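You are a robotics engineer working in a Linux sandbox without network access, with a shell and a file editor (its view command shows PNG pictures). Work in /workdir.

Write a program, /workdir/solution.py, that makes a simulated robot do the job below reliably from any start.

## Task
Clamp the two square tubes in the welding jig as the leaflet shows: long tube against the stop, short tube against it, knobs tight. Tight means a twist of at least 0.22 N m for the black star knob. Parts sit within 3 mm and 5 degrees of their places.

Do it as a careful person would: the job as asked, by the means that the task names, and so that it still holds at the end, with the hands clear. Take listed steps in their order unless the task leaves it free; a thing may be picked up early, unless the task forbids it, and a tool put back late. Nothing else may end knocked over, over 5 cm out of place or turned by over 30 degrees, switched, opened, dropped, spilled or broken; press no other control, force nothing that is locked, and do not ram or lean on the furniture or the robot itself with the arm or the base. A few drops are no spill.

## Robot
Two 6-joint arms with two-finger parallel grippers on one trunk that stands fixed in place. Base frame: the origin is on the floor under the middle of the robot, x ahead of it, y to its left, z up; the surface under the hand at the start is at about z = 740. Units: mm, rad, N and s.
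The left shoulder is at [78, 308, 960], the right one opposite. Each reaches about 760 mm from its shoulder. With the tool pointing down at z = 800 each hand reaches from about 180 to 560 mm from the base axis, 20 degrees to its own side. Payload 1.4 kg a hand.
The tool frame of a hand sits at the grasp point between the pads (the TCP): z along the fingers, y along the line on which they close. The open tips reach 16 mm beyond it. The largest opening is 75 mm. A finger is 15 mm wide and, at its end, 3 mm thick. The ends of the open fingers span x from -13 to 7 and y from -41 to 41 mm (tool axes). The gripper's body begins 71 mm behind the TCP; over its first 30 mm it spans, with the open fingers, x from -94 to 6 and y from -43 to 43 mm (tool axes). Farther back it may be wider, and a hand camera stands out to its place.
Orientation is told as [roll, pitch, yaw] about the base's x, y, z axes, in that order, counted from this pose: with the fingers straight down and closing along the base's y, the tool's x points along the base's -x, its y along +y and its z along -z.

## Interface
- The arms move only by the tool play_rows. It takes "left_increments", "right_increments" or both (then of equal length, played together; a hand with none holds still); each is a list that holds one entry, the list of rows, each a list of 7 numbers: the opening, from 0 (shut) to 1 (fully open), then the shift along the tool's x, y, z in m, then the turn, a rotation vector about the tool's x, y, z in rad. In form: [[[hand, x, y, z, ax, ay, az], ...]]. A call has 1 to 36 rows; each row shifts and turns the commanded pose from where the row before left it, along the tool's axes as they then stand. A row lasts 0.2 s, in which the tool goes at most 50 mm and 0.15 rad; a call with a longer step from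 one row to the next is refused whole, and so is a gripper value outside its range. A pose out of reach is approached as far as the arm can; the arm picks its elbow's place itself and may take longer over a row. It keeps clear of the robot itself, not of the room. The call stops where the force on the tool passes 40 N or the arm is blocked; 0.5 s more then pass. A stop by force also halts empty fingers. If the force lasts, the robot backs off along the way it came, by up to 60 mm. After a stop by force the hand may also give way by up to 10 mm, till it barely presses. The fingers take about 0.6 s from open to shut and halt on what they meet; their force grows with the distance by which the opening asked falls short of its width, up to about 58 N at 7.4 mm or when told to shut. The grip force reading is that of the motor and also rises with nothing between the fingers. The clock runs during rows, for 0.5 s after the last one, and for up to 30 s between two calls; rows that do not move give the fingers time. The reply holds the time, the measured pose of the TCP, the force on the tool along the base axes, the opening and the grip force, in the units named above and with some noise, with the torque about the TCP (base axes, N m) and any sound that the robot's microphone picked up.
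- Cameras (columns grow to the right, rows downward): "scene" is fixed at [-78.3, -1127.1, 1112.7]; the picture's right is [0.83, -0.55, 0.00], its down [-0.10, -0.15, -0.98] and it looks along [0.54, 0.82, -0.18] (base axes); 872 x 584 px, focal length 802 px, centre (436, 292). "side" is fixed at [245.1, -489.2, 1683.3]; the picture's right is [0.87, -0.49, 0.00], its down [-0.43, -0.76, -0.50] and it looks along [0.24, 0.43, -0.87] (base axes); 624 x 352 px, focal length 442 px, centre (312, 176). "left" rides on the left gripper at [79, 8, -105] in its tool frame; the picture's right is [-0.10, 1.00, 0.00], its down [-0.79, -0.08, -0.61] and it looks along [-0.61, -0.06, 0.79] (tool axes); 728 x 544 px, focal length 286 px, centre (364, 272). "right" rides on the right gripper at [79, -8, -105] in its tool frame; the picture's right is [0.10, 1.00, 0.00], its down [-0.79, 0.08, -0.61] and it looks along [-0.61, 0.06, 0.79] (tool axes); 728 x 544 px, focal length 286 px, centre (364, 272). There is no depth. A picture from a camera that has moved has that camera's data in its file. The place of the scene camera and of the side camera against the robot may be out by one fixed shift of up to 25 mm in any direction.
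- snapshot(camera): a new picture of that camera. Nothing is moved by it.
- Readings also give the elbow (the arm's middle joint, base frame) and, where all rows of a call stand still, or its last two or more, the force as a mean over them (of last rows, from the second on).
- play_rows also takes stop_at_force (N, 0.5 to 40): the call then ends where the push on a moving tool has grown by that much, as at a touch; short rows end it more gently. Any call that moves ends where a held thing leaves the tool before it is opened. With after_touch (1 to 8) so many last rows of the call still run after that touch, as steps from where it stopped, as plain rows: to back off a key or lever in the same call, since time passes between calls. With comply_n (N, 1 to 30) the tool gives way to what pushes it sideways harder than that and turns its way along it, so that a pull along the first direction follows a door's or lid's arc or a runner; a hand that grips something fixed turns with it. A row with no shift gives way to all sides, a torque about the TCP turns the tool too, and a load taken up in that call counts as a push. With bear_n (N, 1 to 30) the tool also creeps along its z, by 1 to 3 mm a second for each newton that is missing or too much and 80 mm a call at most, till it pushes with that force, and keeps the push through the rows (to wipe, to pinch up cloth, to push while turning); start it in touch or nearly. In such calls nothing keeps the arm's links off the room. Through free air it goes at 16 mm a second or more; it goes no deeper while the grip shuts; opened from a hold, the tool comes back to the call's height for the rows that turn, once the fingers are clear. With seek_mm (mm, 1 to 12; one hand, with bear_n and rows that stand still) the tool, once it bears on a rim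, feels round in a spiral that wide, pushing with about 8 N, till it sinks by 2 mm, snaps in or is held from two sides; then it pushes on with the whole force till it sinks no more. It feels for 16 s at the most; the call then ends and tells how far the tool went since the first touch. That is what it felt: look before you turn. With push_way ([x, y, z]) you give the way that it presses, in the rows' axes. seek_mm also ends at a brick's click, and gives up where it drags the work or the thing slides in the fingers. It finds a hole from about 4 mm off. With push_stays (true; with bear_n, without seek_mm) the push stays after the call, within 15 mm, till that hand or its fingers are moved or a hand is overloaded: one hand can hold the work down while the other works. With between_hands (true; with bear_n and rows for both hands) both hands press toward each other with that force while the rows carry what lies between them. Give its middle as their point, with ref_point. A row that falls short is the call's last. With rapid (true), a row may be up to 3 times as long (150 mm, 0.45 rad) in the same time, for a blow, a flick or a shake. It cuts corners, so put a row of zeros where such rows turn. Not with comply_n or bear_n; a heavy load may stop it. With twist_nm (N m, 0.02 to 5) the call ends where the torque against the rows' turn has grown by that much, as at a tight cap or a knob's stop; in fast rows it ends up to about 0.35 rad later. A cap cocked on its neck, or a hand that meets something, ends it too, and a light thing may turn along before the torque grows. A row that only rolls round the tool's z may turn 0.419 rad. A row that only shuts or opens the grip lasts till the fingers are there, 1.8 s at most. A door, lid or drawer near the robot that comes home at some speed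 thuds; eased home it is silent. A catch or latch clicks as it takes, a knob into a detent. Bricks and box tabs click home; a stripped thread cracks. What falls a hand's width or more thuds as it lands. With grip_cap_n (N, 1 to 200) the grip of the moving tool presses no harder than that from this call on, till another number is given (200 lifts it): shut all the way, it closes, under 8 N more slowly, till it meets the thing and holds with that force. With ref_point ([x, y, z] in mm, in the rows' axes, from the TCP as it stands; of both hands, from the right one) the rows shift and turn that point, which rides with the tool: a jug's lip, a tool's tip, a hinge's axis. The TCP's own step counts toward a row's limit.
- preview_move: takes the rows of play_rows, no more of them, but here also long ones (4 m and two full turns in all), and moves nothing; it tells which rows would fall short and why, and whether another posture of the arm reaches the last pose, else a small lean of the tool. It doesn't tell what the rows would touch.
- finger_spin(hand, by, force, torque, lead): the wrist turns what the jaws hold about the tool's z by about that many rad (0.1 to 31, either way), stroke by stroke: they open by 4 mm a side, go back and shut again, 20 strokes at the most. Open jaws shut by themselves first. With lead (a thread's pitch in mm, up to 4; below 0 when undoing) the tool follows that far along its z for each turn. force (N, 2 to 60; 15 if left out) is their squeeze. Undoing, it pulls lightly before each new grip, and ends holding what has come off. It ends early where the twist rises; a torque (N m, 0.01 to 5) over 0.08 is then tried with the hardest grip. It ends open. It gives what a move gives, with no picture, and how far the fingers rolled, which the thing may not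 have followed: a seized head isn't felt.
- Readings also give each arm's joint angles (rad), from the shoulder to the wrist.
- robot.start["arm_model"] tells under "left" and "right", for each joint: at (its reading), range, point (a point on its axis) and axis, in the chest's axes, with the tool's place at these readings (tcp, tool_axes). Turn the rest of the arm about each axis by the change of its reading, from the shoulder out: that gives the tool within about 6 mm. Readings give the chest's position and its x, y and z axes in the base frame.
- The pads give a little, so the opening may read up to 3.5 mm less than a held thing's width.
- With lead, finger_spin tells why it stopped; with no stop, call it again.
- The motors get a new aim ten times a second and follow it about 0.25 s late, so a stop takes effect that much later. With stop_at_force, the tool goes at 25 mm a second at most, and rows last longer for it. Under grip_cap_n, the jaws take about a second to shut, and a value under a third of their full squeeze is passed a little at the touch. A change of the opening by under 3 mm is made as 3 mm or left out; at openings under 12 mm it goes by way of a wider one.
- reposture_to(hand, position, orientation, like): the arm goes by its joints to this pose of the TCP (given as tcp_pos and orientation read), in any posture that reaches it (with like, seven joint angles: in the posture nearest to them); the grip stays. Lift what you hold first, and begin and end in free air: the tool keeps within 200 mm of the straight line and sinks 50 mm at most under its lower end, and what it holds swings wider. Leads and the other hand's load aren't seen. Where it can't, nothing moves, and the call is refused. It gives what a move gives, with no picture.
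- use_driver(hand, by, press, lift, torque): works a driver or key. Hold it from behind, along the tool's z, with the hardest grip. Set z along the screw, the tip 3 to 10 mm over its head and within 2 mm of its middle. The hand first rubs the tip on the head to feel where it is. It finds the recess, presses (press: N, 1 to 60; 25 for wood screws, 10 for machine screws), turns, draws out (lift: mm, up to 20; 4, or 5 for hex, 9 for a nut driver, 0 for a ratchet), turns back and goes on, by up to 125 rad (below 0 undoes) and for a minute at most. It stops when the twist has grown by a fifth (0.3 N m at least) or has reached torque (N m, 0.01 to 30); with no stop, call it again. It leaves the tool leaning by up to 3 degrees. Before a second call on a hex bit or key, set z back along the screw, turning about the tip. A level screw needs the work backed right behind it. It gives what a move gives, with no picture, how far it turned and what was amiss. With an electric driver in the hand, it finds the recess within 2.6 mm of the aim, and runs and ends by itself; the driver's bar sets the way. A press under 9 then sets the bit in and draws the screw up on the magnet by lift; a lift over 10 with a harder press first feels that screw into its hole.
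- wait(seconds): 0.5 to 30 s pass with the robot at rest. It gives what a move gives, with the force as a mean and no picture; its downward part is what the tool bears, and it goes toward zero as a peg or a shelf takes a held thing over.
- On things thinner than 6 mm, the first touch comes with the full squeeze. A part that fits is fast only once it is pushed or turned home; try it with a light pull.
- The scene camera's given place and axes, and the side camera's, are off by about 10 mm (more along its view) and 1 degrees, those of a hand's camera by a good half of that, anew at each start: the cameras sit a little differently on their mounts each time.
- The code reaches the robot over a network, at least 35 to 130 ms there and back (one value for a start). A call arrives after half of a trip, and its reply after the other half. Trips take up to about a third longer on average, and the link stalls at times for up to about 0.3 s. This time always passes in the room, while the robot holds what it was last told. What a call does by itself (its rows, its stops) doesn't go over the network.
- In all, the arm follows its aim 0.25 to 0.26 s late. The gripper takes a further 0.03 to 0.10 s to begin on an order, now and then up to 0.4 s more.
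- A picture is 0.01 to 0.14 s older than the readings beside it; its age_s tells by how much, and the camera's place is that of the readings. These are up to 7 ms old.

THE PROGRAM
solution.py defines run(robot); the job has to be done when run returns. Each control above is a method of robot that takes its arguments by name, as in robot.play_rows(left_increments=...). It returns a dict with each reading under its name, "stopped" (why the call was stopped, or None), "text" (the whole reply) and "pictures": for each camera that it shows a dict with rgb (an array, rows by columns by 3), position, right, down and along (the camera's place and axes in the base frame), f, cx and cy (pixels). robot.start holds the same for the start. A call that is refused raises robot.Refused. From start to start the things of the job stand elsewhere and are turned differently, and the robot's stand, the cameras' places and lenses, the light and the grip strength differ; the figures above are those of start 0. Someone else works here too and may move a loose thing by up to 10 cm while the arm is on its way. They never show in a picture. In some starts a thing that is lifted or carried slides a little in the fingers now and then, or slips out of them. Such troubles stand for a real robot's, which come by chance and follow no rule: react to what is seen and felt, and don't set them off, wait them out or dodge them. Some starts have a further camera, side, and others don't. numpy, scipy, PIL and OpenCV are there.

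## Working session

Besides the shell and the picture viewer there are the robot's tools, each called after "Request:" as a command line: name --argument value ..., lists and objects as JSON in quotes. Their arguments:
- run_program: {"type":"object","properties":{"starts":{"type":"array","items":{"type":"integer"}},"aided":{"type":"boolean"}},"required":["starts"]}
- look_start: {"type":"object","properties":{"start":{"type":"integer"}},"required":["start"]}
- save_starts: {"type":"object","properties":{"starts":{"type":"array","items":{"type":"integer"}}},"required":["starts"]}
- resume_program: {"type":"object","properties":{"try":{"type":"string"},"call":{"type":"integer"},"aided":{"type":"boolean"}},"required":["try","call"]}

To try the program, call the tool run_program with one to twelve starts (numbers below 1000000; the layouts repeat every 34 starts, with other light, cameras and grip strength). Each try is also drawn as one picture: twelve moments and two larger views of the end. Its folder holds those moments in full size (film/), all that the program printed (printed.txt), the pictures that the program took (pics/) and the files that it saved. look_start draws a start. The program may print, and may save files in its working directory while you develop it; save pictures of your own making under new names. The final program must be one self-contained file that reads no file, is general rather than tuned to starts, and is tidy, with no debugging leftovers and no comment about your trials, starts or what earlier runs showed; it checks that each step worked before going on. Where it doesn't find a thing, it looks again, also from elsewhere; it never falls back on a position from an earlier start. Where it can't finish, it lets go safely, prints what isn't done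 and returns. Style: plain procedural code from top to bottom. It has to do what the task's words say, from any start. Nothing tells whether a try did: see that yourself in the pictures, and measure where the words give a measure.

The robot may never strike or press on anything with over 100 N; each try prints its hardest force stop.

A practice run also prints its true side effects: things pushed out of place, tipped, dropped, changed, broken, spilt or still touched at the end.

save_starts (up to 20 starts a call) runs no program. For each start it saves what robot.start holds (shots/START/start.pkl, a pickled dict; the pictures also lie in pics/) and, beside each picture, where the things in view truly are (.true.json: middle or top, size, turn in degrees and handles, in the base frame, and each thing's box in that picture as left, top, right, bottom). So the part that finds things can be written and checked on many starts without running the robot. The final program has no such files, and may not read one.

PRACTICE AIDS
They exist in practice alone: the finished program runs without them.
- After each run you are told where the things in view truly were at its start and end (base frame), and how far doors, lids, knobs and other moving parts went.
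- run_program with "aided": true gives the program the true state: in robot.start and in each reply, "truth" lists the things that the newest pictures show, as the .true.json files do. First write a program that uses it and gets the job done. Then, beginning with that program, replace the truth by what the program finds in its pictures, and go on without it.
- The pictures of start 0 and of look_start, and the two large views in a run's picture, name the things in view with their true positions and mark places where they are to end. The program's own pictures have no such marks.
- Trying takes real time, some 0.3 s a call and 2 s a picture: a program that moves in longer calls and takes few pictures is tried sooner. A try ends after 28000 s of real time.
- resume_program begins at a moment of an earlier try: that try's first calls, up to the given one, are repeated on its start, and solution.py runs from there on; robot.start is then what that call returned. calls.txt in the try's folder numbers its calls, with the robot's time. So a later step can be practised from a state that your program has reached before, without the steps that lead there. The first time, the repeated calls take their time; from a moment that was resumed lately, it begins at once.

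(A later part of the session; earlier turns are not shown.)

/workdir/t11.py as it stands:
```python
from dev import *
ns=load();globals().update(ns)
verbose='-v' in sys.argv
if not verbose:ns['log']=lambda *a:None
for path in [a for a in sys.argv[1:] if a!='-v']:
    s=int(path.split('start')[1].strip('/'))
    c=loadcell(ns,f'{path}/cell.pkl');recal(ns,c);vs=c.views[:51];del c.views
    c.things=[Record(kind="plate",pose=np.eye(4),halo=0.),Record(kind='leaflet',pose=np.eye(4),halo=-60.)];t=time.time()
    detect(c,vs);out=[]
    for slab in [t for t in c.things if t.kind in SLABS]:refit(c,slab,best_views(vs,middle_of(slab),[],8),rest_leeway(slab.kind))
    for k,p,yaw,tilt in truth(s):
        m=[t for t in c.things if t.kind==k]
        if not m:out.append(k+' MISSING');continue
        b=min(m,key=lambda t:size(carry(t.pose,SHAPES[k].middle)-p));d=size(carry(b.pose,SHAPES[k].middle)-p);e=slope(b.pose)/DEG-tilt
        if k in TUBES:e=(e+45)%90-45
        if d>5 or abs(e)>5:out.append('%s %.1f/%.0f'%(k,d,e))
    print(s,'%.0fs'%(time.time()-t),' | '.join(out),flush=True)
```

```bash
cd /workdir && python3 t11.py -v runs/026_start14 | grep "cand knob" | cut -c1-130; grep -h "cand " runs/028_start*/log.txt runs/026_start*/log.txt | python3 -c "
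import sys,re,collections
d=collections.defaultdict(list)
for l in sys.stdin:
    m=re.match(r'\s+cand (.*?) (True|False) .*score ([\d.]+) (\d+) tint ([-\d.]+)',l)
    if float(m[5])>.25 and .52<float(m[3])<.74:d[m[1]].append((float(m[3]),int(m[4]),float(m[5])))
for k,v in d.items():print(k,sorted(v))"
```

```text
   cand knob False [-130.  -197.5] score 0.79 605 tint 1.12 [-126.29 -196.82    5.2 ] 0.39
   cand knob False [ -95. -115.] score 0.33 271 tint 0.0 [ -84.04 -120.78  -11.3 ] 88.41
   cand knob False [-97.5 -50. ] score 0.36 269 tint 0.0 [-84.57 -47.85 -11.34] 89.01
   cand knob False [-95.   57.5] score 0.31 371 tint 0.0 [-84.49  53.53 -11.52] 89.19
   cand knob False [-227.5 -372.5] score 0.65 673 tint 0.2 [-234.13 -367.63   -9.  ] 89.46
   cand knob False [ 52.5 -50. ] score 0.27 617 tint 0.21 [ 51.18 -48.4   16.73] 87.26
   cand knob False [52.5 50. ] score 0.28 575 tint 0.46 [47.19 49.95 15.56] 88.93
   cand knob False [-222.5 -502.5] score 0.35 417 tint 1.17 [-230.82 -487.    -12.36] 59.63
   cand knob False [-120. -410.] score 0.36 350 tint 0.2 [-120.14 -392.04   -9.39] 89.28
   cand knob True [ -95. -115.] score 0.6 57 tint 0.0 [ -70.15 -121.37  -17.26] 97.56
   cand knob True [-97.5 -50. ] score 0.97 10 tint 0.0 [-64.41 -56.27 -19.17] 74.64
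cradle [(0.69, 714, 1.12), (0.71, 694, 1.01), (0.72, 1034, 1.01), (0.73, 765, 1.12), (0.73, 890, 0.91), (0.73, 931, 0.82), (0.73, 952, 1.2)]
knob [(0.53, 544, 0.63), (0.53, 544, 0.64), (0.55, 608, 0.76), (0.6, 496, 1.06), (0.6, 496, 1.06), (0.6, 498, 1.19), (0.61, 496, 1.08), (0.62, 557, 1.08), (0.62, 558, 1.15), (0.63, 608, 1.25), (0.64, 614, 1.19), (0.64, 656, 1.11), (0.64, 690, 0.38), (0.65, 671, 1.01), (0.65, 678, 0.38), (0.66, 662, 1.05), (0.69, 425, 0.7), (0.69, 642, 1.57), (0.7, 561, 1.2), (0.73, 615, 1.04)]
short tube [(0.66, 86, 1.55), (0.68, 760, 1.46), (0.68, 760, 1.46), (0.68, 760, 1.47), (0.68, 760, 1.48), (0.73, 848, 1.08), (0.73, 1390, 1.43)]
board [(0.71, 625, 1.0), (0.73, 665, 1.0)]
stop [(0.72, 571, 0.91)]
```

```bash
cd /workdir && wc -l src/*.py && cat src/f_find.py
```

```text
  315 src/a_geom.py
  140 src/b_arm.py
  142 src/c_fit.py
   87 src/d_calib.py
  303 src/e_move.py
  296 src/f_find.py
  192 src/g_plan.py
  370 src/h_act.py
  169 src/i_job.py
 2014 total
# ---------------------------------------------------------------- finding the things

# For each kind: weights of log red, green and blue that set it off from the wood, the size
# of its patch from above, and the levels at which that patch is looked for.
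LOOKS = {"board": (None, (280, 240), (-8,)), "rack": (None, (240, 160), (-8,)),
         "bridge": ((2, -4, 2), (144, 22), (4, 28)), "long tube": ((-3, 0, 3), (200, 25), (-10, 4)),
         "short tube": ((-3, 0, 3), (120, 25), (-10, 4)), "cradle": ((-0.8, 0, 0.8), (22, 22), (-14, 2)),
         "stop": ((1.4, 0, -1.4), (18, 18), (-14, 8)), "knob": ((-1.1, -0.7, 0.6), (26, 26), (-14, -4, 12))}
STOCK = {"board": 1, "rack": 1, "bridge": 1, "cradle": 4, "stop": 1, "long tube": 1, "short tube": 1, "knob": 2}
SLABS, TUBES, PINNED = ("board", "rack"), ("long tube", "short tube"), ("cradle", "stop")
SUPPORTS, ROUND = ("plate",) + SLABS, ("stop", "knob")
WORK_LOW, WORK_HIGH = np.array([-290.0, -580.0]), np.array([330.0, 580.0])

# The ways a thing can lie on a level, as turns from upright in degrees.
RESTS = {"board": [(X, 0)], "rack": [(X, 0)], "long tube": [(X, 0)], "short tube": [(X, 0)],
         "bridge": [(X, 0), (Y, 90), (Y, 180)],
         "cradle": [(X, 0), (X, 52), (X, 90), (Y, 90), (X, 180)],
         "stop": [(X, 0), (X, 90), (X, 180)],
         "knob": [(X, 0), (X, 68), (X, 90), (X, 180)]}


def top_view(views, z, low, high, step):
    """The median colour over the views at each place of a level, and where enough views tell it."""
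    places = np.stack(np.meshgrid(np.arange(low[0], high[0], step), np.arange(low[1], high[1], step), [z],
                                  indexing="ij"), -1)[:, :, 0].astype(np.float32)
    layers, counts = [], 0
    for view in views:
        flat, valid = flatten(view, z, low, high, step)
        distance = np.linalg.norm(places - view.camera[:3, 3].astype(np.float32), axis=-1)
        valid &= distance < min(500, 2.1 * (view.camera[2, 3] - z))
        layers.append(np.where(valid[..., None], flat, 255).astype(np.uint8))
        counts = counts + valid
    ordered = np.sort(layers, axis=0)
    middle = [np.take_along_axis(ordered, np.maximum(k, 0)[None, ..., None], 0)[0] for k in ((counts - 1) // 2, counts // 2)]
    return np.mean(middle, axis=0).astype(np.uint8), counts >= 2


def patch_kernel(patch, angle, step, border):
    """A filter for the mean within a rectangle, less the mean in a border around it if it has one."""
    reach = int((np.hypot(*patch) / 2 + 2 * border) / step)
    offsets = np.stack(np.meshgrid(*[np.arange(-reach, reach + 1) * step] * 2, indexing="ij"), -1)
    outside = (np.abs(offsets @ turn(Z, angle)[:2, :2]) - np.array(patch) / 2).max(-1)
    inner, outer = outside < 0, (outside > border) & (outside < 2 * border)
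    return (inner / inner.sum() - 0.7 * outer / max(outer.sum(), 1)).astype(np.float32)


def rims(colours):
    """A picture whose sum over a patch counts the patch's rim where it is lighter than the outside."""
    slopes = np.array(np.gradient(cv2.GaussianBlur(np.log(colours[..., 1] + np.float32(12)), (0, 0), 1.2)))
    slopes /= np.hypot(*slopes) + 0.06
    return -np.gradient(slopes[0], axis=0) - np.gradient(slopes[1], axis=1)


def roughness(colours):
    """How much each place looks like a spot or a corner, not like a plain face or a straight edge."""
    logs = cv2.GaussianBlur(np.log(colours + np.float32(12)), (0, 0), 0.7)
    return np.sqrt(np.abs(sum(cv2.cornerMinEigenVal(logs[..., k], 5) for k in range(3))))


def clear_of(things, valid, low, step):
    """The valid places of a top view that lie clear of the things."""
    taken = np.uint8(~valid)
    for thing in things:
        cells = ((carry(thing.pose, SHAPES[thing.kind].corners)[:, :2] - low) / step).round().astype(np.int32)
        cv2.fillConvexPoly(taken, cv2.convexHull(cells[:, ::-1]), 1)
    return cv2.dilate(taken, np.ones((7, 7))) == 0


def likely_places(cell, kind, top_views, low, step):
    """Places and headings where a patch of the kind's colour lies, the clearest first.

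    A knob at the bench's edge is as dark as the floor behind it, so rough spots count as well.
    """
    weights, patch, levels = LOOKS[kind]
    parts = [thing for thing in cell.things if thing.kind not in SUPPORTS and kind not in SLABS]
    responses, angles = [], np.arange(0, PI, 2 * DEG) if max(patch) > 50 else [0.0]
    for z in levels:
        colours, valid = top_views(z)
        if kind in SLABS:
            tint, border = 20 * rims(colours), 0
        else:
            contrast = np.log((colours + np.float32(12)) / (cv2.medianBlur(colours, 41) + np.float32(12)))
            tint, border = np.log1p(np.maximum(contrast @ np.float32(weights), 0)), 10
        if kind in TUBES:
            glaring_wood = (colours[..., 0] > 240) & (colours[..., 2] < 228)
            tint *= ~glaring_wood
        if kind == "knob":
            tint = np.maximum(tint, 3 * roughness(colours) * clear_of(cell.things, valid, low, step))
        tint *= clear_of(parts, valid, low, step)
        responses.append([cv2.filter2D(tint, -1, patch_kernel(patch, angle, step, border)) for angle in angles])
    responses = np.max(responses, axis=0)
    response = cv2.GaussianBlur(responses.max(0), (0, 0), 1)
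    rows, columns = np.nonzero((response == cv2.dilate(response, np.ones((9, 9)))) & (response > 0.12))
    order = np.argsort(-response[rows, columns])
    return [(low + step * np.array([i, j]), angles[responses[:, i, j].argmax()]) for i, j in zip(rows[order], columns[order])]


def distance_from(thing, place):
    """How far a place lies outside the thing's footprint; below zero within it."""
    outline = cv2.convexHull(carry(thing.pose, SHAPES[thing.kind].corners)[:, :2].astype(np.float32))
    return -cv2.pointPolygonTest(outline, (float(place[0]), float(place[1])), True)


def top_of(support):
    return carry(support.pose, SLAB * Z * (support.kind in SLABS))[2]


def resting_axes(kind, angle):
    """The ways in which a thing can lie on a level, and whether its own z then stands plumb."""
    for axis, degrees in RESTS[kind]:
        if max(LOOKS[kind][1]) > 50:
            headings = angle + np.array([-3, 0, 3]) * DEG - PI / 2 * (kind == "bridge")
            headings = np.r_[headings, headings + PI] if degrees == 90 else headings
        elif degrees % 180 == 0:
            headings = {"cradle": np.arange(0, 180, 12), "stop": [0], "knob": [0, 15, 30, 45]}[kind] * np.array(DEG)
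        else:
            headings = np.arange(0, 360, 15) * DEG
        for axes in spins(2, headings) @ turn(axis, degrees * DEG):
            yield axes, degrees % 180 == 0


def set_on(kind, axes, place, level):
    """The pose of a thing with its middle over a place and its lowest corner on a level."""
    model = SHAPES[kind]
    return frame([*(place[:2] - (axes @ model.middle)[:2]), level - (model.corners @ axes[2]).min()], axes)


def resting_poses(cell, kind, place, angle):
    """The poses in which a thing could lie, stick in a hole or lean on an edge at about this place."""
    radius = SHAPES[kind].radius
    supports = [(thing, distance_from(thing, place)) for thing in cell.things
                if thing.kind in SUPPORTS and kind not in SLABS]
    tops = [top_of(thing) for thing, distance in supports if distance < 8]
    levels = tops + [BENCH] * all(distance > -8 for _, distance in supports)
    hinges = []
    for support, distance in supports:
        if abs(distance) < radius and kind not in PINNED:
            outward = max((sign * support.pose[:3, axis] for axis in (0, 1) for sign in (-1, 1)),
                          key=lambda way: place @ way[:2] - (carry(support.pose, SHAPES[support.kind].corners) @ way).max())
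            hinges.append(np.cross(Z, outward))
    poses = []
    for axes, level in resting_axes(kind, angle):
        poses += [set_on(kind, axes, place, z) for z in levels]
        if level and kind in PINNED and axes[2, 2] > 0:
            poses += [frame([*place, z], axes) for z in tops]
        for hinge, lean in itertools.product(hinges * level, np.array([6, 10, 14, 19, 25]) * DEG):
            poses.append(set_on(kind, turn(hinge, lean) @ axes, place, BENCH))
            if kind in TUBES:
                poses.append(set_on(kind, turn(np.sign(hinge @ axes[:, 1]) * axes[:, 1], lean) @ axes, place, BENCH))
    return poses


def edge_field(view, middle, radius):
    """Around a place in a picture, the clarity of edges as vectors at twice their angle."""
    pixel, depth = project(view, middle)
    scale = view.focal / depth
    half = int(min(1.6 * radius * scale, 700)) + 12
    corner = np.round(pixel) - half
    crop = cv2.warpAffine(view.image, np.c_[np.eye(2), -corner], (2 * half, 2 * half), borderMode=cv2.BORDER_REPLICATE)
    roots = cv2.GaussianBlur(np.sqrt(crop + np.float32(50)), (0, 0), 0.7)
    across, down = (cv2.Sobel(roots, -1, *order, scale=0.25) for order in ((1, 0), (0, 1)))
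    energy = (across ** 2 + down ** 2).mean(2)
    field = np.dstack([(across ** 2 - down ** 2).mean(2), 2 * (across * down).mean(2)]) / (energy[..., None] + 0.4)
    return cv2.GaussianBlur(field, (0, 0), 1.1 * scale), corner


def search(views, model, poses, reach, others):
    """The poses, each shifted on the level to where the edges suit it best, the best first."""
    steps = np.arange(-reach, reach + 1, 2.0)
    shifts = np.stack(np.meshgrid(steps, steps, [0]), -1).reshape(-1, 3)
    fields = [edge_field(view, carry(poses[0], model.middle), model.radius + 2 * reach) for view in views]
    ranked = []
    for pose in poses:
        total, count = np.zeros(len(shifts)), 0
        for view, (field, corner) in zip(views, fields):
            edges = visible_edges(view, model, pose, others)
            edges = edges[::len(edges) // 70 + 1]
            if len(edges):
                points = carry(pose, edges[:, :3])
                along = unit(project(view, points + 0.1 * edges[:, 3:6] @ pose[:3, :3].T)[0] - project(view, points)[0])
                wanted = np.c_[along[:, 1] ** 2 - along[:, 0] ** 2, -2 * along[:, 0] * along[:, 1]]
                total += (sample(field, project(view, points + shifts[:, None])[0] - corner) * wanted).sum((1, 2))
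                count += len(edges)
        ranked.append((total.max() / (count + 30), shifted(pose, shifts[total.argmax()])))
    return [pose for _, pose in sorted(ranked, key=lambda entry: -entry[0])]


def best_views(views, place, others, count):
    """The views that show a place largest, and from different sides."""
    probes = place + np.array([[0, 0, 0], [12, 0, 0], [-12, 0, 0], [0, 12, 0], [0, -12, 0]])
    left = [view for view in views if in_sight(view, probes, others).sum() >= 4]
    chosen = []
    while left and len(chosen) < count:
        sights = np.array([view.camera[:3, 3] - place for view in left])
        novelty = np.min([np.linalg.norm(unit(sights) - other, axis=1) for other in
                          [-Z] + [unit(view.camera[:3, 3] - place) for view in chosen]], axis=0)
        chosen.append(left.pop(np.argmax(np.minimum(novelty + 0.1, 0.7) * np.abs(sights[:, 2]) ** 0.5 / np.sum(sights ** 2, axis=1))))
    return chosen


def tint_of(views, kind, pose, others):
    """How much more of the kind's colour the views show on a pose than around it."""
    model, weights = SHAPES[kind], np.array(LOOKS[kind][0])
    inner = carry(pose, model.core)
    ring = circle(max(LOOKS[kind][1]) / 2 + 22, inner[:, 2].min(), carry(pose, model.middle))
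    differences = [0.0]
    for view in views:
        on, off = (points[in_sight(view, points, others)] for points in (inner, ring))
        if len(on) and len(off):
            on, off = (np.log(sample(view.image, project(view, points)[0][None])[0] + 12) @ weights for points in (on, off))
            differences.append(np.mean(on) - np.percentile(off, 30))
    return float(np.median(differences[1:] or differences))


def rest_leeway(kind):
    return leeway((6, 6, 0.7), (0.3, 0.3, 4)) if kind in SLABS else leeway((4, 4, 2), (5, 5, 10))


def gap_under(cell, points):
    """How far the lowest of the points lies above the bench, the plate or the slab under it."""
    levels = np.full(len(points), BENCH)
    for support in cell.things:
        if support.kind in SUPPORTS:
            offsets = np.abs(carry(inverse(support.pose), points)) - SHAPES[support.kind].corners.max(0)
            levels[offsets[:, :2].max(1) < 0] = top_of(support)
    return (points[:, 2] - levels).min()


def grounded(cell, kind, pose):
    """The pose raised or lowered by the little that it takes to rest on a level or in a hole."""
    gap = gap_under(cell, carry(pose, SHAPES[kind].edges[:, :3]))
    if kind in PINNED and slope(pose) < 0.8 and gap < 0:
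        gap = gap_under(cell, pose[None, :3, 3])
    return shifted(pose, -gap * Z) if abs(gap) < 7 and kind not in SLABS else pose


def jostled(cell, views, model, guesses):
    """Poses that suit the edges better than the guesses, for a thing that is propped up in some odd way."""
    extents = np.ptp(model.corners, axis=0)
    swings = np.minimum(25 / np.sqrt(extents @ extents - extents ** 2), 0.35)
    for spread in (1, 1, 0.6, 0.3):
        draws = cell.random.normal(size=(120, 4)) * spread * np.r_[8, swings]
        tried = [shifted(guess @ nudged(np.eye(4), np.r_[0, 0, 0, draw[1:]], model.middle), draw[0] * Z)
                 for guess, draw in zip(itertools.cycle(guesses), draws)]
        guesses = search(views, model, guesses + tried, 10, cell.things)[:8]
    return guesses


def identify(cell, views, kind, place, angle, odd):
    """The thing of this kind that lies at about a place, or None where the views don't bear it out."""
    model, large = SHAPES[kind], max(LOOKS[kind][1]) > 50

    def fitted(guesses):
        return [fit_pose(chosen, model, guess, rest_leeway(kind), cell.things, (3, 2, 2, 1.5, 1, 1)) for guess in guesses]

    for _ in range(2):
        chosen = best_views(views, np.r_[place, 25], [], 8 if large else 5)
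        if len(chosen) < 2:
            return None
        guesses = search(chosen, model, resting_poses(cell, kind, place, angle), 16, cell.things)[:8]
        fit = best_of(fitted(jostled(cell, chosen, model, guesses) if odd else guesses))
        if large:
            fit = best_of([fit, *fitted(search(chosen, model, [fit.pose], 24, cell.things))])
        tint = 1.0 if kind in SLABS else tint_of(chosen, kind, fit.pose, cell.things)
        log("   cand", kind, odd, place, "score", fit.score, fit.count, "tint", tint, carry(fit.pose, model.middle), slope(fit.pose) / DEG)  #DBG
        pose = grounded(cell, kind, fit.pose)
        plausible = kind in SLABS or tint > 0.25 and gap_under(cell, carry(pose, model.core)) > -2
        if plausible and fit.score > (0.7 if kind in TUBES else 0.64):
            return Record(kind=kind, pose=pose, halo=-1.0 if kind in SLABS else 1.5, placed=False)
        if fit.score < 0.4 or tint < 0.25:
            break
        place = carry(fit.pose, model.middle)[:2]
    return None


def detect(cell, views, low=WORK_LOW, high=WORK_HIGH):
    """Add the things that are still missing, as far as these views show them: first those that lie flat."""
    step = 2.5
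    top_views = functools.lru_cache(lambda z: top_view(views, z, low, high, step))

    def is_free(kind, place):
        return all(distance_from(thing, place) > 2 for thing in cell.things if thing.kind not in SUPPORTS or kind in SLABS)

    for odd, kind in itertools.product((False, True), STOCK):
        tries = 2 if odd else 8
        for place, angle in likely_places(cell, kind, top_views, low, step) if missing(cell, kind) else []:
            if missing(cell, kind) and tries and is_free(kind, place):
                thing = identify(cell, views, kind, place, angle, odd)
                if thing and is_free(kind, carry(thing.pose, SHAPES[kind].middle)):
                    cell.things.append(thing)
                else:
                    tries -= 1


def missing(cell, kind):
    return STOCK[kind] - sum(thing.kind == kind for thing in cell.things)
```

```bash
cd /workdir && cat t11.py && cat build.py && cat dbg.py && ls runs | tail -30
```

```text
from dev import *
ns=load();globals().update(ns)
verbose='-v' in sys.argv
if not verbose:ns['log']=lambda *a:None
for path in [a for a in sys.argv[1:] if a!='-v']:
    s=int(path.split('start')[1].strip('/'))
    c=loadcell(ns,f'{path}/cell.pkl');recal(ns,c);vs=c.views[:51];del c.views
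    c.things=[Record(kind="plate",pose=np.eye(4),halo=0.),Record(kind='leaflet',pose=np.eye(4),halo=-60.)];t=time.time()
    detect(c,vs);out=[]
    for slab in [t for t in c.things if t.kind in SLABS]:refit(c,slab,best_views(vs,middle_of(slab),[],8),rest_leeway(slab.kind))
    for k,p,yaw,tilt in truth(s):
        m=[t for t in c.things if t.kind==k]
        if not m:out.append(k+' MISSING');continue
        b=min(m,key=lambda t:size(carry(t.pose,SHAPES[k].middle)-p));d=size(carry(b.pose,SHAPES[k].middle)-p);e=slope(b.pose)/DEG-tilt
        if k in TUBES:e=(e+45)%90-45
        if d>5 or abs(e)>5:out.append('%s %.1f/%.0f'%(k,d,e))
    print(s,'%.0fs'%(time.time()-t),' | '.join(out),flush=True)
import sys,glob
extra=sys.argv[1] if len(sys.argv)>1 else None
final=extra=='final'
text=''.join(open(f).read() for f in sorted(glob.glob('/workdir/src/*.py')))
if final:
    text=''.join(l for l in text.splitlines(True) if not l.rstrip().endswith('#DBG'))
else:
    text+='\n'+open('/workdir/dbg.py').read()
    if extra:text+='\n'+open(extra).read()
open('/workdir/solution.py','w').write(text.rstrip()+'\n')
compile(text,'solution.py','exec');print(len(text.splitlines()),'lines')
import pickle,time
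np.set_printoptions(suppress=True,precision=2,linewidth=220)
import sys as _sys
LOGFILE=_sys.stdout if 'OFFLINE' in globals() else open('log.txt','w')
def log(*a):
    print(*[round(float(x),2) if isinstance(x,(float,np.floating)) else x for x in a],file=LOGFILE,flush=True)
def pack_view(v):
    d={k:x for k,x in v.__dict__.items() if k not in('image','clear','hand','arm','held') and not k.startswith('_')}
    d['jpg']=cv2.imencode('.webp',v.image,[cv2.IMWRITE_WEBP_QUALITY,101])[1];d['mask']=cv2.imencode('.png',v.clear.astype(np.uint8))[1]
    d['h']=v.arm.hand;d['held']=[(t.kind,t.pose) for t in v.held];d['solids']=[(b.corners,b.planes) for b in v.hand]
    return d
NVIEWS=[0]
def keep(v):
    NVIEWS[0]+=1
    with open('views.pkl','ab' if NVIEWS[0]>1 else 'wb') as f:pickle.dump(pack_view(v),f)
def plain(t):return {k:x for k,x in t.__dict__.items() if isinstance(x,(str,float,int,bool,np.ndarray,np.generic,type(None)))}
def dump(cell,name='cell.pkl',first=0):
    pickle.dump(dict(views=[],arms=[dict(plain(a),sightings=[s.__dict__ for s in a.sightings]) for a in cell.arms],
        things=[plain(t) for t in cell.things],working=cell.working and cell.working.hand,ground=cell.ground),open(name,'wb'))
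class Counted:
    def __init__(s,robot,n=0):s.robot=robot;s.n=n;s.start=robot.start;s.Refused=robot.Refused
    def __getattr__(s,name):
        f=getattr(s.robot,name)
        def g(**k):
            s.n+=1;return f(**k)
        return g
def checkpoint(cell,tag=''):
    for a in cell.arms:
        if a.held:a.heldi=cell.things.index(a.held)
    n=cell.arms[0].robot.n;log('== checkpoint',n,tag,'t',cell.arms[0].reply['time_s'],cell.arms[1].reply['time_s'],'views',NVIEWS[0],'MB',__import__('resource').getrusage(0).ru_maxrss//1000,'cpu',time.process_time());dump(cell,'state%d.pkl'%n)
def restore(robot,path):
    d=pickle.load(open(path,'rb'));robot=Counted(robot,int(path.split('state')[1][:-4]))
    cell=Record(arms=[],things=[Record(**t) for t in d['things']],views=[],ground=d['ground'],working=None,last_seen={},random=np.random.default_rng(0))
    for a in d['arms']:
        arm=Record(**a);arm.robot=robot;arm.sightings=[Record(**s) for s in arm.sightings];arm.reply=dict(time_s=0);cell.arms.append(arm)
        if arm.hand==d['working']:cell.working=arm
        if 'held' not in a:arm.held=cell.things[arm.heldi]
    return cell
def rays(view, pixels):
    pixels = np.asarray(pixels, float)
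    local = np.concatenate([(pixels - view.centre) / view.focal, np.ones(pixels.shape[:-1] + (1,))], -1)
    return local @ view.camera[:3, :3].T


def on_level(view, pixels, z):
    """Where the rays of pixels meet a level plane."""
    along, eye = rays(view, pixels), view.camera[:3, 3]
    return eye + along * ((z - eye[2]) / np.minimum(along[..., 2:], -1e-3))


025_start15
025_start16
025_start17
025_start6
025_start7
025_start8
025_start9
026_start10
026_start12
026_start14
026_start16
026_start18
026_start19
026_start20
026_start21
026_start23
026_start7
027_start23
028_start16
028_start21
028_start25
028_start26
028_start27
028_start29
028_start31
028_start32
028_start33
028_start64
029_start33
030_start32
```

```bash
cd /workdir && cat src/a_geom.py src/b_arm.py
```

```text
"""Clamp two square tubes in the welding jig, in the order of the leaflet.

All poses are 4x4 matrices in millimetres in the jig's frame: the origin is the middle of
the plate's top, x points away from the yellow stripe and z up. Each arm calibrates itself
against the plate's hole pattern. Parts are found by fitting their edges in the pictures of
the hand cameras, and are regripped or passed on where one grip can't take them to their place.
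"""
import contextlib
import functools
import itertools

import cv2
import numpy as np
from scipy.optimize import least_squares
from scipy.spatial import ConvexHull
from scipy.spatial.transform import Rotation

PI = np.pi
DEG = PI / 180
X, Y, Z = np.eye(3)
HANDS = ("left", "right")
BENCH = -26.0
SLAB = 18.0
PIN = 16.0


class Record:
    """A bundle of named values."""

    def __init__(self, **fields):
        self.__dict__.update(fields)


class Trouble(Exception):
    """A step did not work out."""


# ---------------------------------------------------------------- geometry

def turn(axis, angle):
    return cv2.Rodrigues(np.asarray(axis, float) * angle)[0]


def frame(place=(0, 0, 0), axes=None):
    pose = np.eye(4)
    pose[:3, 3] = place
    if axes is not None:
        pose[:3, :3] = axes
    return pose


def spins(axis, angles):
    """A stack of turns about the x, y or z axis."""
    first, second = (axis + 1) % 3, (axis + 2) % 3
    axes = np.zeros(np.shape(angles) + (3, 3))
    axes[..., axis, axis] = 1
    axes[..., first, first] = axes[..., second, second] = np.cos(angles)
    axes[..., second, first] = np.sin(angles)
    axes[..., first, second] = -np.sin(angles)
    return axes


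def frames(places, axes):
    poses = np.zeros(np.broadcast_shapes(np.shape(places)[:-1], np.shape(axes)[:-2]) + (4, 4))
    poses[..., :3, :3], poses[..., :3, 3], poses[..., 3, 3] = axes, places, 1
    return poses


def spun(axis, angle, place=(0, 0, 0)):
    return frame(place, turn(axis, angle))


def inverse(pose):
    return frame(-pose[:3, :3].T @ pose[:3, 3], pose[:3, :3].T)


def carry(pose, points):
    return np.asarray(points, float) @ pose[:3, :3].T + pose[:3, 3]


def carry_all(poses, points):
    return points @ np.swapaxes(poses[:, :3, :3], 1, 2) + poses[:, None, :3, 3]


def unit(vectors):
    return vectors / np.maximum(np.linalg.norm(vectors, axis=-1, keepdims=True), 1e-9)


def size(vector):
    return float(np.linalg.norm(vector))


def rotation_vector(axes):
    return Rotation.from_matrix(axes).as_rotvec()


def shifted(poses, shifts):
    return frames(poses[..., :3, 3] + shifts, poses[..., :3, :3])


def nudged(pose, change, pivot):
    """The pose shifted by change[:3] and turned by change[3:] about the pivot."""
    axes = turn(change[3:], 1)
    return frame(pivot + change[:3] - axes @ pivot, axes) @ pose


def difference(pose, origin, pivot):
    """The change that takes origin to pose, for a pivot in their own frame."""
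    return np.r_[carry(pose, pivot) - carry(origin, pivot),
                 rotation_vector(pose[:3, :3] @ origin[:3, :3].T)]


def slope(pose):
    return float(np.arccos(np.clip(pose[2, 2], -1, 1)))


def heading(pose):
    return float(np.arctan2(pose[1, 0], pose[0, 0]))


# ---------------------------------------------------------------- shapes

def circle(radius, z, middle=(0, 0), count=28):
    angles = np.arange(count) * 2 * PI / count
    return np.c_[middle[0] + radius * np.cos(angles), middle[1] + radius * np.sin(angles),
                 np.full(count, float(z))]


def rectangle(x0, x1, y0, y1, z):
    return np.array([[x0, y0, z], [x1, y0, z], [x1, y1, z], [x0, y1, z]], float)


def edge_points(start, end, first, second, step):
    """Points along an edge: place, direction, and the normals of the two faces."""
    count = max(1, round(size(end - start) / step))
    places = start + np.outer((np.arange(count) + 0.5) / count, end - start)
    return np.c_[places, np.tile(np.r_[unit(end - start), first, second], (count, 1))]


def marking(outline, normal, step=2.5):
    ends = np.roll(outline, -1, 0)
    return np.vstack([edge_points(a, b, normal, normal, step) for a, b in zip(outline, ends)])


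def loft_edges(low, high, step=2.5):
    """Edges of the body between two outlines that run anticlockwise about low -> high."""
    up = unit(high.mean(0) - low.mean(0))
    next_low, next_high = np.roll(low, -1, 0), np.roll(high, -1, 0)
    sides = unit(np.cross(next_low - low, high - low))
    edges = []
    for i, side in enumerate(sides):
        edges += [edge_points(low[i], next_low[i], -up, side, step),
                  edge_points(high[i], next_high[i], up, side, step),
                  edge_points(low[i], high[i], sides[i - 1], side, step)]
    return np.vstack(edges)


def solid(corners):
    """A convex body: its corners and the planes that bound it."""
    hull = ConvexHull(corners)
    planes = np.unique(hull.equations.round(4), axis=0)
    return Record(corners=hull.points[hull.vertices], planes=planes)


def block(x0, x1, y0, y1, z0, z1):
    return solid(np.vstack([rectangle(x0, x1, y0, y1, z0), rectangle(x0, x1, y0, y1, z1)]))


def shape(lofts, marks=(), solids=None, step=2.5):
    """A rigid thing made of lofts; solids stand in for them where they aren't convex."""
    edges = np.vstack([loft_edges(low, high, step) for low, high in lofts] + list(marks))
    bend = np.sum(edges[:, 6:9] * edges[:, 9:12], axis=1)
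    solids = solids or [solid(np.vstack(loft)) for loft in lofts]
    corners = np.vstack([body.corners for body in solids])
    low, high = corners.min(0), corners.max(0)
    # Within the outline a sharp edge shows, a marking unless it is seen edge-on, and a soft edge never.
    least_facing = np.select([bend < 0.85, bend > 0.99999], [0, 0.33], np.inf)
    return Record(edges=edges, least_facing=least_facing, solids=solids, corners=corners,
                  bounds=[block(*np.c_[low, high].ravel())], middle=(low + high) / 2, radius=size(high - low) / 2,
                  longest=(high - low).argmax())


def profile(points, x):
    return np.array([[x, y, z] for y, z in points], float)


def pin_lofts():
    return [(circle(7.8, -14.5), circle(7.8, 0)), (circle(6.3, -PIN), circle(7.8, -14.5))]


def cradle_shape():
    wall = [(13.1, 8), (13.1, 20.4), (14.8, 24), (19, 24), (19, 0)]
    outline = wall[::-1] + [(-y, z) for y, z in wall]
    solids = [block(-11, 11, -19, 19, 0, 8), solid(np.vstack(sum(pin_lofts(), ())))]
    solids += [solid([[x, side * y, z] for y, z in wall + [(13.1, 0)] for x in (-11, 11)]) for side in (-1, 1)]
    return shape([(profile(outline, -11), profile(outline, 11)), *pin_lofts()], solids=solids, step=2)


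def stop_shape():
    body = (circle(11.5, 0), circle(11.5, 34))
    return shape([body, *pin_lofts()], solids=[solid(np.vstack(body)), solid(np.vstack(sum(pin_lofts(), ())))])


def knob_shape():
    radii = 16.2 + 1.5 * np.cos(np.arange(36) * PI / 3)
    star = circle(1, 0, count=36) * radii[:, None]
    under, over = star + 14 * Z, star + np.outer(np.minimum(43 - radii, 28), Z)
    hub = (circle(10, 0), circle(10, 14))
    solids = [solid(np.vstack(hub)), solid(np.vstack([circle(14.5, 14, count=12), circle(14.5, 28, count=12)]))]
    solids += [solid(np.vstack([ring[(lobe + np.array([-1, 0, 1, 17, 18, 19])) % 36] for ring in (under, over)]))
               for lobe in (0, 6, 12)]
    marks = [marking(circle(4.1, 28, count=12), Z), marking(circle(4.6, 0, count=12), -Z), marking(circle(15, 28), Z)]
    return shape([(under, over), hub], marks, solids)


def tube_shape(length):
    square = np.array([(-1, -1), (1, -1), (1, 1), (-1, 1)])
    bores = [marking(profile(10.9 * square, end * length / 2), end * X) for end in (-1, 1)]
    return shape([(profile(12.5 * square, -length / 2), profile(12.5 * square, length / 2))], bores, step=3)


def bridge_shape():
    outline = [(-72, 0), (-64.5, 0), (-64.5, 33), (64.5, 33), (64.5, 0), (72, 0), (72, 41), (-72, 41)]
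    solids = [block(-11, 11, -72, 72, 33, 41), block(-11, 11, -72, -64.5, 0, 33), block(-11, 11, 64.5, 72, 0, 33)]
    marks = [marking(circle(4.6, z, (0, y), 16), normal, 2) for y in (-45, 45) for z, normal in ((41, Z), (33, -Z))]
    return shape([(profile(outline, -11), profile(outline, 11))], marks, solids, step=3)


def slab_shape(depth, width):
    low, high = (rectangle(-depth / 2, depth / 2, -width / 2, width / 2, z) for z in (0, SLAB))
    return shape([], [marking(high, Z, 8)], [solid(np.vstack([low, high]))])


HOLES = np.array([[x, y, 0.0] for x in (-50, 0, 50) for y in (-100, -50, 0, 50, 100)])
RINGS = [(50, 50), (50, -50), (0, 0), (-50, 0), (50, 100)]
STUDS = [(-25, 45), (-25, -45)]
STUD_TOP = 55.0


def plate_shape():
    slab = (rectangle(-85, 85, -135, 135, -12), rectangle(-85, 85, -135, 135, 0))
    marks = [marking(circle(8.15, 0, hole, 16), Z) for hole in HOLES]
    marks += [marking(circle(12.6, 0, ring, 16), Z, 5) for ring in RINGS]
    marks.append(marking(rectangle(-82.4, -71.9, -131, 131, 0), Z, 6))
    solids = [block(-85, 85, -135, 135, BENCH, 0)]
    solids += [solid(np.vstack([circle(4.6, z, stud, 8) for z in (0, STUD_TOP)])) for stud in STUDS]
    plate = shape([slab], marks, solids, step=8)
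    on_top = plate.edges[:, 2] > -0.1
    plate.edges, plate.least_facing = plate.edges[on_top], plate.least_facing[on_top]
    return plate


def leaflet_shape():
    """The room behind the plate in which the leaflet leans, as a flight of steps."""
    steps = [block(235 + 25 * k, 600, -255, min(222 + 10 * k, 260), BENCH, BENCH + 40 * (k + 1)) for k in range(8)]
    return shape([], [marking(rectangle(235, 600, -255, 222, BENCH), Z, 500)], steps)


def beam_shape():
    """The robot's beam that carries both arms, in the base frame."""
    return shape([tuple(rectangle(-150, 159, -430, 430, z) for z in (800, 872))], step=500)


SHAPES = {"plate": plate_shape(), "board": slab_shape(280, 240), "rack": slab_shape(240, 160),
          "cradle": cradle_shape(), "stop": stop_shape(), "knob": knob_shape(),
          "long tube": tube_shape(200), "short tube": tube_shape(120), "bridge": bridge_shape(),
          "leaflet": leaflet_shape(), "beam": beam_shape()}
SHAPES["cradle"].core = np.array([[x, y, z] for x in (-6, 6) for y, z in ((0, 3), (-16, 6), (16, 6), (-16, 17), (16, 17))])
SHAPES["stop"].core = np.vstack([circle(6, z, count=4) for z in (8, 26)])
SHAPES["knob"].core = circle(10, 20, count=8)
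SHAPES["bridge"].core = np.outer(np.arange(-60, 61, 15), Y) + 37 * Z
SHAPES["long tube"].core = np.outer(np.arange(-80, 81, 20), X)
SHAPES["short tube"].core = np.outer(np.arange(-40, 41, 10), X)

# Sections of a finger: z, x of its far edge, and its thickness.
FINGER = [(16, -8, 3), (-10, -30, 7.5), (-30, -50, 15.5), (-44, -78, 21.5), (-52, -94, 25), (-66, -94, 25)]
FINGER_FRONT = 6.0
FULL_OPENING = 75.0


def finger_sections(width, side):
    inner = side * width / 2
    return [rectangle(far, FINGER_FRONT, inner, inner + side * thick, z) for z, far, thick in FINGER]


def hand_solids(width):
    """Fingers and body of a gripper in its tool frame."""
    solids = [block(-94, 7, -52, 52, -101, -63)]
    for side in (-1, 1):
        sections = finger_sections(width, side)
        solids += [solid(np.vstack(pair)) for pair in zip(sections, sections[1:])]
    return solids


def surface(corners, step):
    """Points on the faces of a body with eight corners, given as two rings of four."""
    counts = [int(np.ceil(size(corners[k] - corners[0]) / step)) + 1 for k in (1, 3, 4)]
    grid = np.stack(np.meshgrid(*[np.linspace(0, 1, count) for count in counts]), -1).reshape(-1, 3)
    u, v, w = grid[np.any((grid == 0) | (grid == 1), axis=1)].T
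    ring = np.c_[(1 - u) * (1 - v), u * (1 - v), u * v, (1 - u) * v]
    return np.c_[ring * (1 - w[:, None]), ring * w[:, None]] @ corners


@functools.lru_cache
def hand_points(width):
    """Points on the fingers, body, wrist and camera of a gripper."""
    boxes = [(-94, 7, -52, 52, -101, -66), (-84, -4, -40, 40, -200, -101), (73, 97, -20, 20, -125, -101)]
    points = [surface(np.vstack([rectangle(*box[:4], z) for z in box[4:]]), 20) for box in boxes]
    for side in (-1, 1):
        sections = finger_sections(width, side)
        points += [surface(np.vstack(pair), step) for pair, step in
                   zip(zip(sections, sections[1:]), (6, 8, 12, 16, 20))]
    return np.unique(np.vstack(points).round(1), axis=0)


# ---------------------------------------------------------------- the arms' kinematics

SIDE = {"left": 1, "right": -1}
TOOL_DOWN = np.diag([-1.0, 1.0, -1.0])
WRIST_TO_TCP = np.array([44, 0, 166.3])
LENS = np.array([79.2, 0, -105])
UPPER_ARM, FOREARM, CRANK, WRIST_LINK = 264.0, np.hypot(245, 60), np.arctan2(60, 245), 74.0
JOINT_LOW = np.array([-2.2, -0.9, CRANK + 0.36, -1.49, -1.49, -2.01])
JOINT_HIGH = np.array([2.2, 2.0, 2.75, 1.49, 1.49, 2.01])
FRICTION_LAG = np.array([2, 6, 1, 3, 4, 3]) * 1e-3
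BEAM = SHAPES["beam"].corners
HAND_HULL = np.vstack([rectangle(-94, 7, -52, 52, -52), rectangle(-94, 7, -52, 52, -101), rectangle(-84, -4, -40, 40, -160),
                       rectangle(73, 97, -20, 20, -101), rectangle(73, 97, -20, 20, -125), rectangle(-8, 6, -40, 40, 16)])

# How an arm differs from its readings: base (6), joint zeros (5), sag (4), play (6), camera (6).
USUAL_FLAWS = np.r_[np.zeros(11), np.array([0.04, 0.04, 0.36, 0.8, -0.09, -0.02, 0, -0.02, -0.045, -0.05]) * DEG,
                    np.zeros(6)]
FLAW_SPREADS = np.r_[60, 60, 20, np.array([1.2, 1.2, 10, 2, 2, 2.5, 2.5, 3, 0.03, 0.04, 0.2, 0.3]) * DEG,
                     np.full(6, 0.03 * DEG), 5, 5, 5, np.full(3, 0.6 * DEG)]


def shoulder(hand):
    return np.array([60.0, 300.0 * SIDE[hand], 960.0])


def linkage(hand, joints):
    """The tool's pose in the base frame, and a point on and the direction of each joint's axis."""
    axes = spins(2, joints[..., 0])
    place = shoulder(hand) + 0 * axes[..., 0]
    pivots, directions = [place], [axes[..., 2]]
    links = [(20, 0, 0), (0, 0, UPPER_ARM), (245, 0, 60), (0, 0, -WRIST_LINK), (0, 0, 0)]
    for joint, (link, axis, zero) in enumerate(zip(links, (1, 1, 1, 0, 2), (0, PI / 2, PI / 2, 0, 0)), 1):
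        place = place + axes @ np.array(link, float)
        pivots.append(place)
        directions.append(axes[..., axis])
        axes = axes @ spins(axis, joints[..., joint] - zero)
    axes = axes @ TOOL_DOWN
    return frames(place + axes @ WRIST_TO_TCP, axes), np.stack(pivots, -2), np.stack(directions, -2)


def forward(hand, joints):
    return linkage(hand, joints)[0]


def backward(hand, poses):
    """Joint angles for tool poses in the base frame; those out of reach get a straight elbow."""
    wrist = poses[..., :3, 3] - poses[..., :3, :3] @ WRIST_TO_TCP - shoulder(hand)
    swing = np.arctan2(wrist[..., 1], wrist[..., 0])
    rest = spins(2, -swing) @ poses[..., :3, :3] @ TOOL_DOWN
    pitch = np.arctan2(rest[..., 0, 2], rest[..., 2, 2])
    out = np.hypot(wrist[..., 0], wrist[..., 1]) + WRIST_LINK * np.sin(pitch) - 20
    up = wrist[..., 2] + WRIST_LINK * np.cos(pitch)
    bend = np.arccos(np.clip((out ** 2 + up ** 2 - UPPER_ARM ** 2 - FOREARM ** 2) / (2 * UPPER_ARM * FOREARM), -1, 1))
    lift = np.arctan2(out, up) - np.arctan2(FOREARM * np.sin(bend), UPPER_ARM + FOREARM * np.cos(bend))
    return np.stack([swing, lift, bend + CRANK, pitch + PI - lift - bend - CRANK,
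                     np.arcsin(np.clip(-rest[..., 1, 2], -1, 1)), np.arctan2(rest[..., 1, 0], rest[..., 1, 1])], -1)


def gravity_torques(hand, joints):
    """What the arm's own weight puts on each joint, in N m."""
    tool, pivots, directions = linkage(hand, joints)
    wrist, along = pivots[..., 4, :], tool[..., :3, 2]
    masses = [(1.4, pivots[..., 1:3, :].mean(-2)), (1.0, pivots[..., 2:4, :].mean(-2)), (0.45, wrist),
              (0.35, wrist + 25 * along), (0.7, wrist + 80 * along)]
    torques = np.zeros(joints.shape)
    for carriers, (mass, middle) in enumerate(masses, 2):
        moments = np.cross(middle[..., None, :] - pivots, -9.81e-3 * mass * Z)
        torques[..., :carriers] += np.sum(moments * directions, -1)[..., :carriers]
    return torques


def joint_errors(hand, flaws, joints, sense):
    sag = gravity_torques(hand, joints) * np.r_[0, flaws[11:15], 0]
    return np.r_[0, flaws[6:11]] + sag + flaws[15:21] * sense


def base_pose(arm, flaws):
    """The robot's base frame, as this arm sees it in the jig's frame."""
    return arm.base @ nudged(np.eye(4), flaws[:6], shoulder(arm.hand))


def true_tool(arm, joints, sense=0, flaws=None):
    """Where the tool really is at these readings."""
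    flaws = arm.flaws if flaws is None else flaws
    return base_pose(arm, flaws) @ forward(arm.hand, joints + joint_errors(arm.hand, flaws, joints, sense))


def solve(arm, poses):
    """The readings at which the tool really has these poses, and which of them can be reached."""
    bent = backward(arm.hand, inverse(base_pose(arm, arm.flaws)) @ poses)
    joints, near = bent.copy(), (spare_travel(bent).min(-1) > -0.2) & (bent[..., 2] > CRANK + 0.1)
    for _ in range(2):
        joints[near] = bent[near] - joint_errors(arm.hand, arm.flaws, joints[near], 0)
    return joints, near & (spare_travel(joints).min(-1) > 0)


def spare_travel(joints):
    return np.minimum(joints - JOINT_LOW, JOINT_HIGH - joints)


def distance_to_link(points, start, end):
    link, offsets = (end - start)[..., None, :], points - start[..., None, :]
    shares = np.clip(np.sum(offsets * link, -1) / np.sum(link * link, -1), 0, 1)
    return np.linalg.norm(offsets - shares[..., None] * link, axis=-1)


def body_gap(hand, joints):
    """How far the hand stays from the robot's beam, from the arms' feet and from its own upper arm."""
    tool, pivots, _ = linkage(hand, joints)
    points, foot = carry_all(tool, HAND_HULL), shoulder("left")
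    beam = np.linalg.norm(points - np.clip(points, BEAM.min(0), BEAM.max(0)), axis=-1) - 8
    feet = distance_to_link(np.abs(points), foot - 90 * Z, foot) - 75
    return np.min([beam, feet, distance_to_link(points, pivots[:, 1], pivots[:, 2]) - 65], axis=(0, 2))


def orthonormal(columns):
    left, _, right = np.linalg.svd(np.transpose(columns))
    return left @ right


def camera_mount(hand, flaws=np.zeros(27)):
    side = SIDE[hand]
    axes = orthonormal([[-0.0975 * side, 0.9952, 0], [-0.787, -0.077 * side, -0.6121],
                        [-0.6092, -0.0596 * side, 0.7908]])
    return frame(LENS + 7.8 * side * Y + flaws[21:24], turn(flaws[24:27], 1) @ axes)


def joints_read(hand, reply):
    angles, side = reply[hand + "_joint angles"], SIDE[hand]
    return np.array([-side * angles[0], angles[1], angles[3], angles[4], side * (angles[5] - PI / 2), side * angles[6]])


def refined(hand, joints, pose):
    """The coarse joint readings, brought into line with a finer reading of the tool's pose."""
    tool, pivots, directions = linkage(hand, joints)
    rates = np.r_[np.cross(directions, tool[:3, 3] - pivots).T, 200 * directions.T]
    change = difference(pose, tool, np.zeros(3)) * [1, 1, 1, 200, 200, 200]
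    return joints + np.linalg.solve(rates.T @ rates + 30 ** 2 * np.eye(6), rates.T @ change)
```

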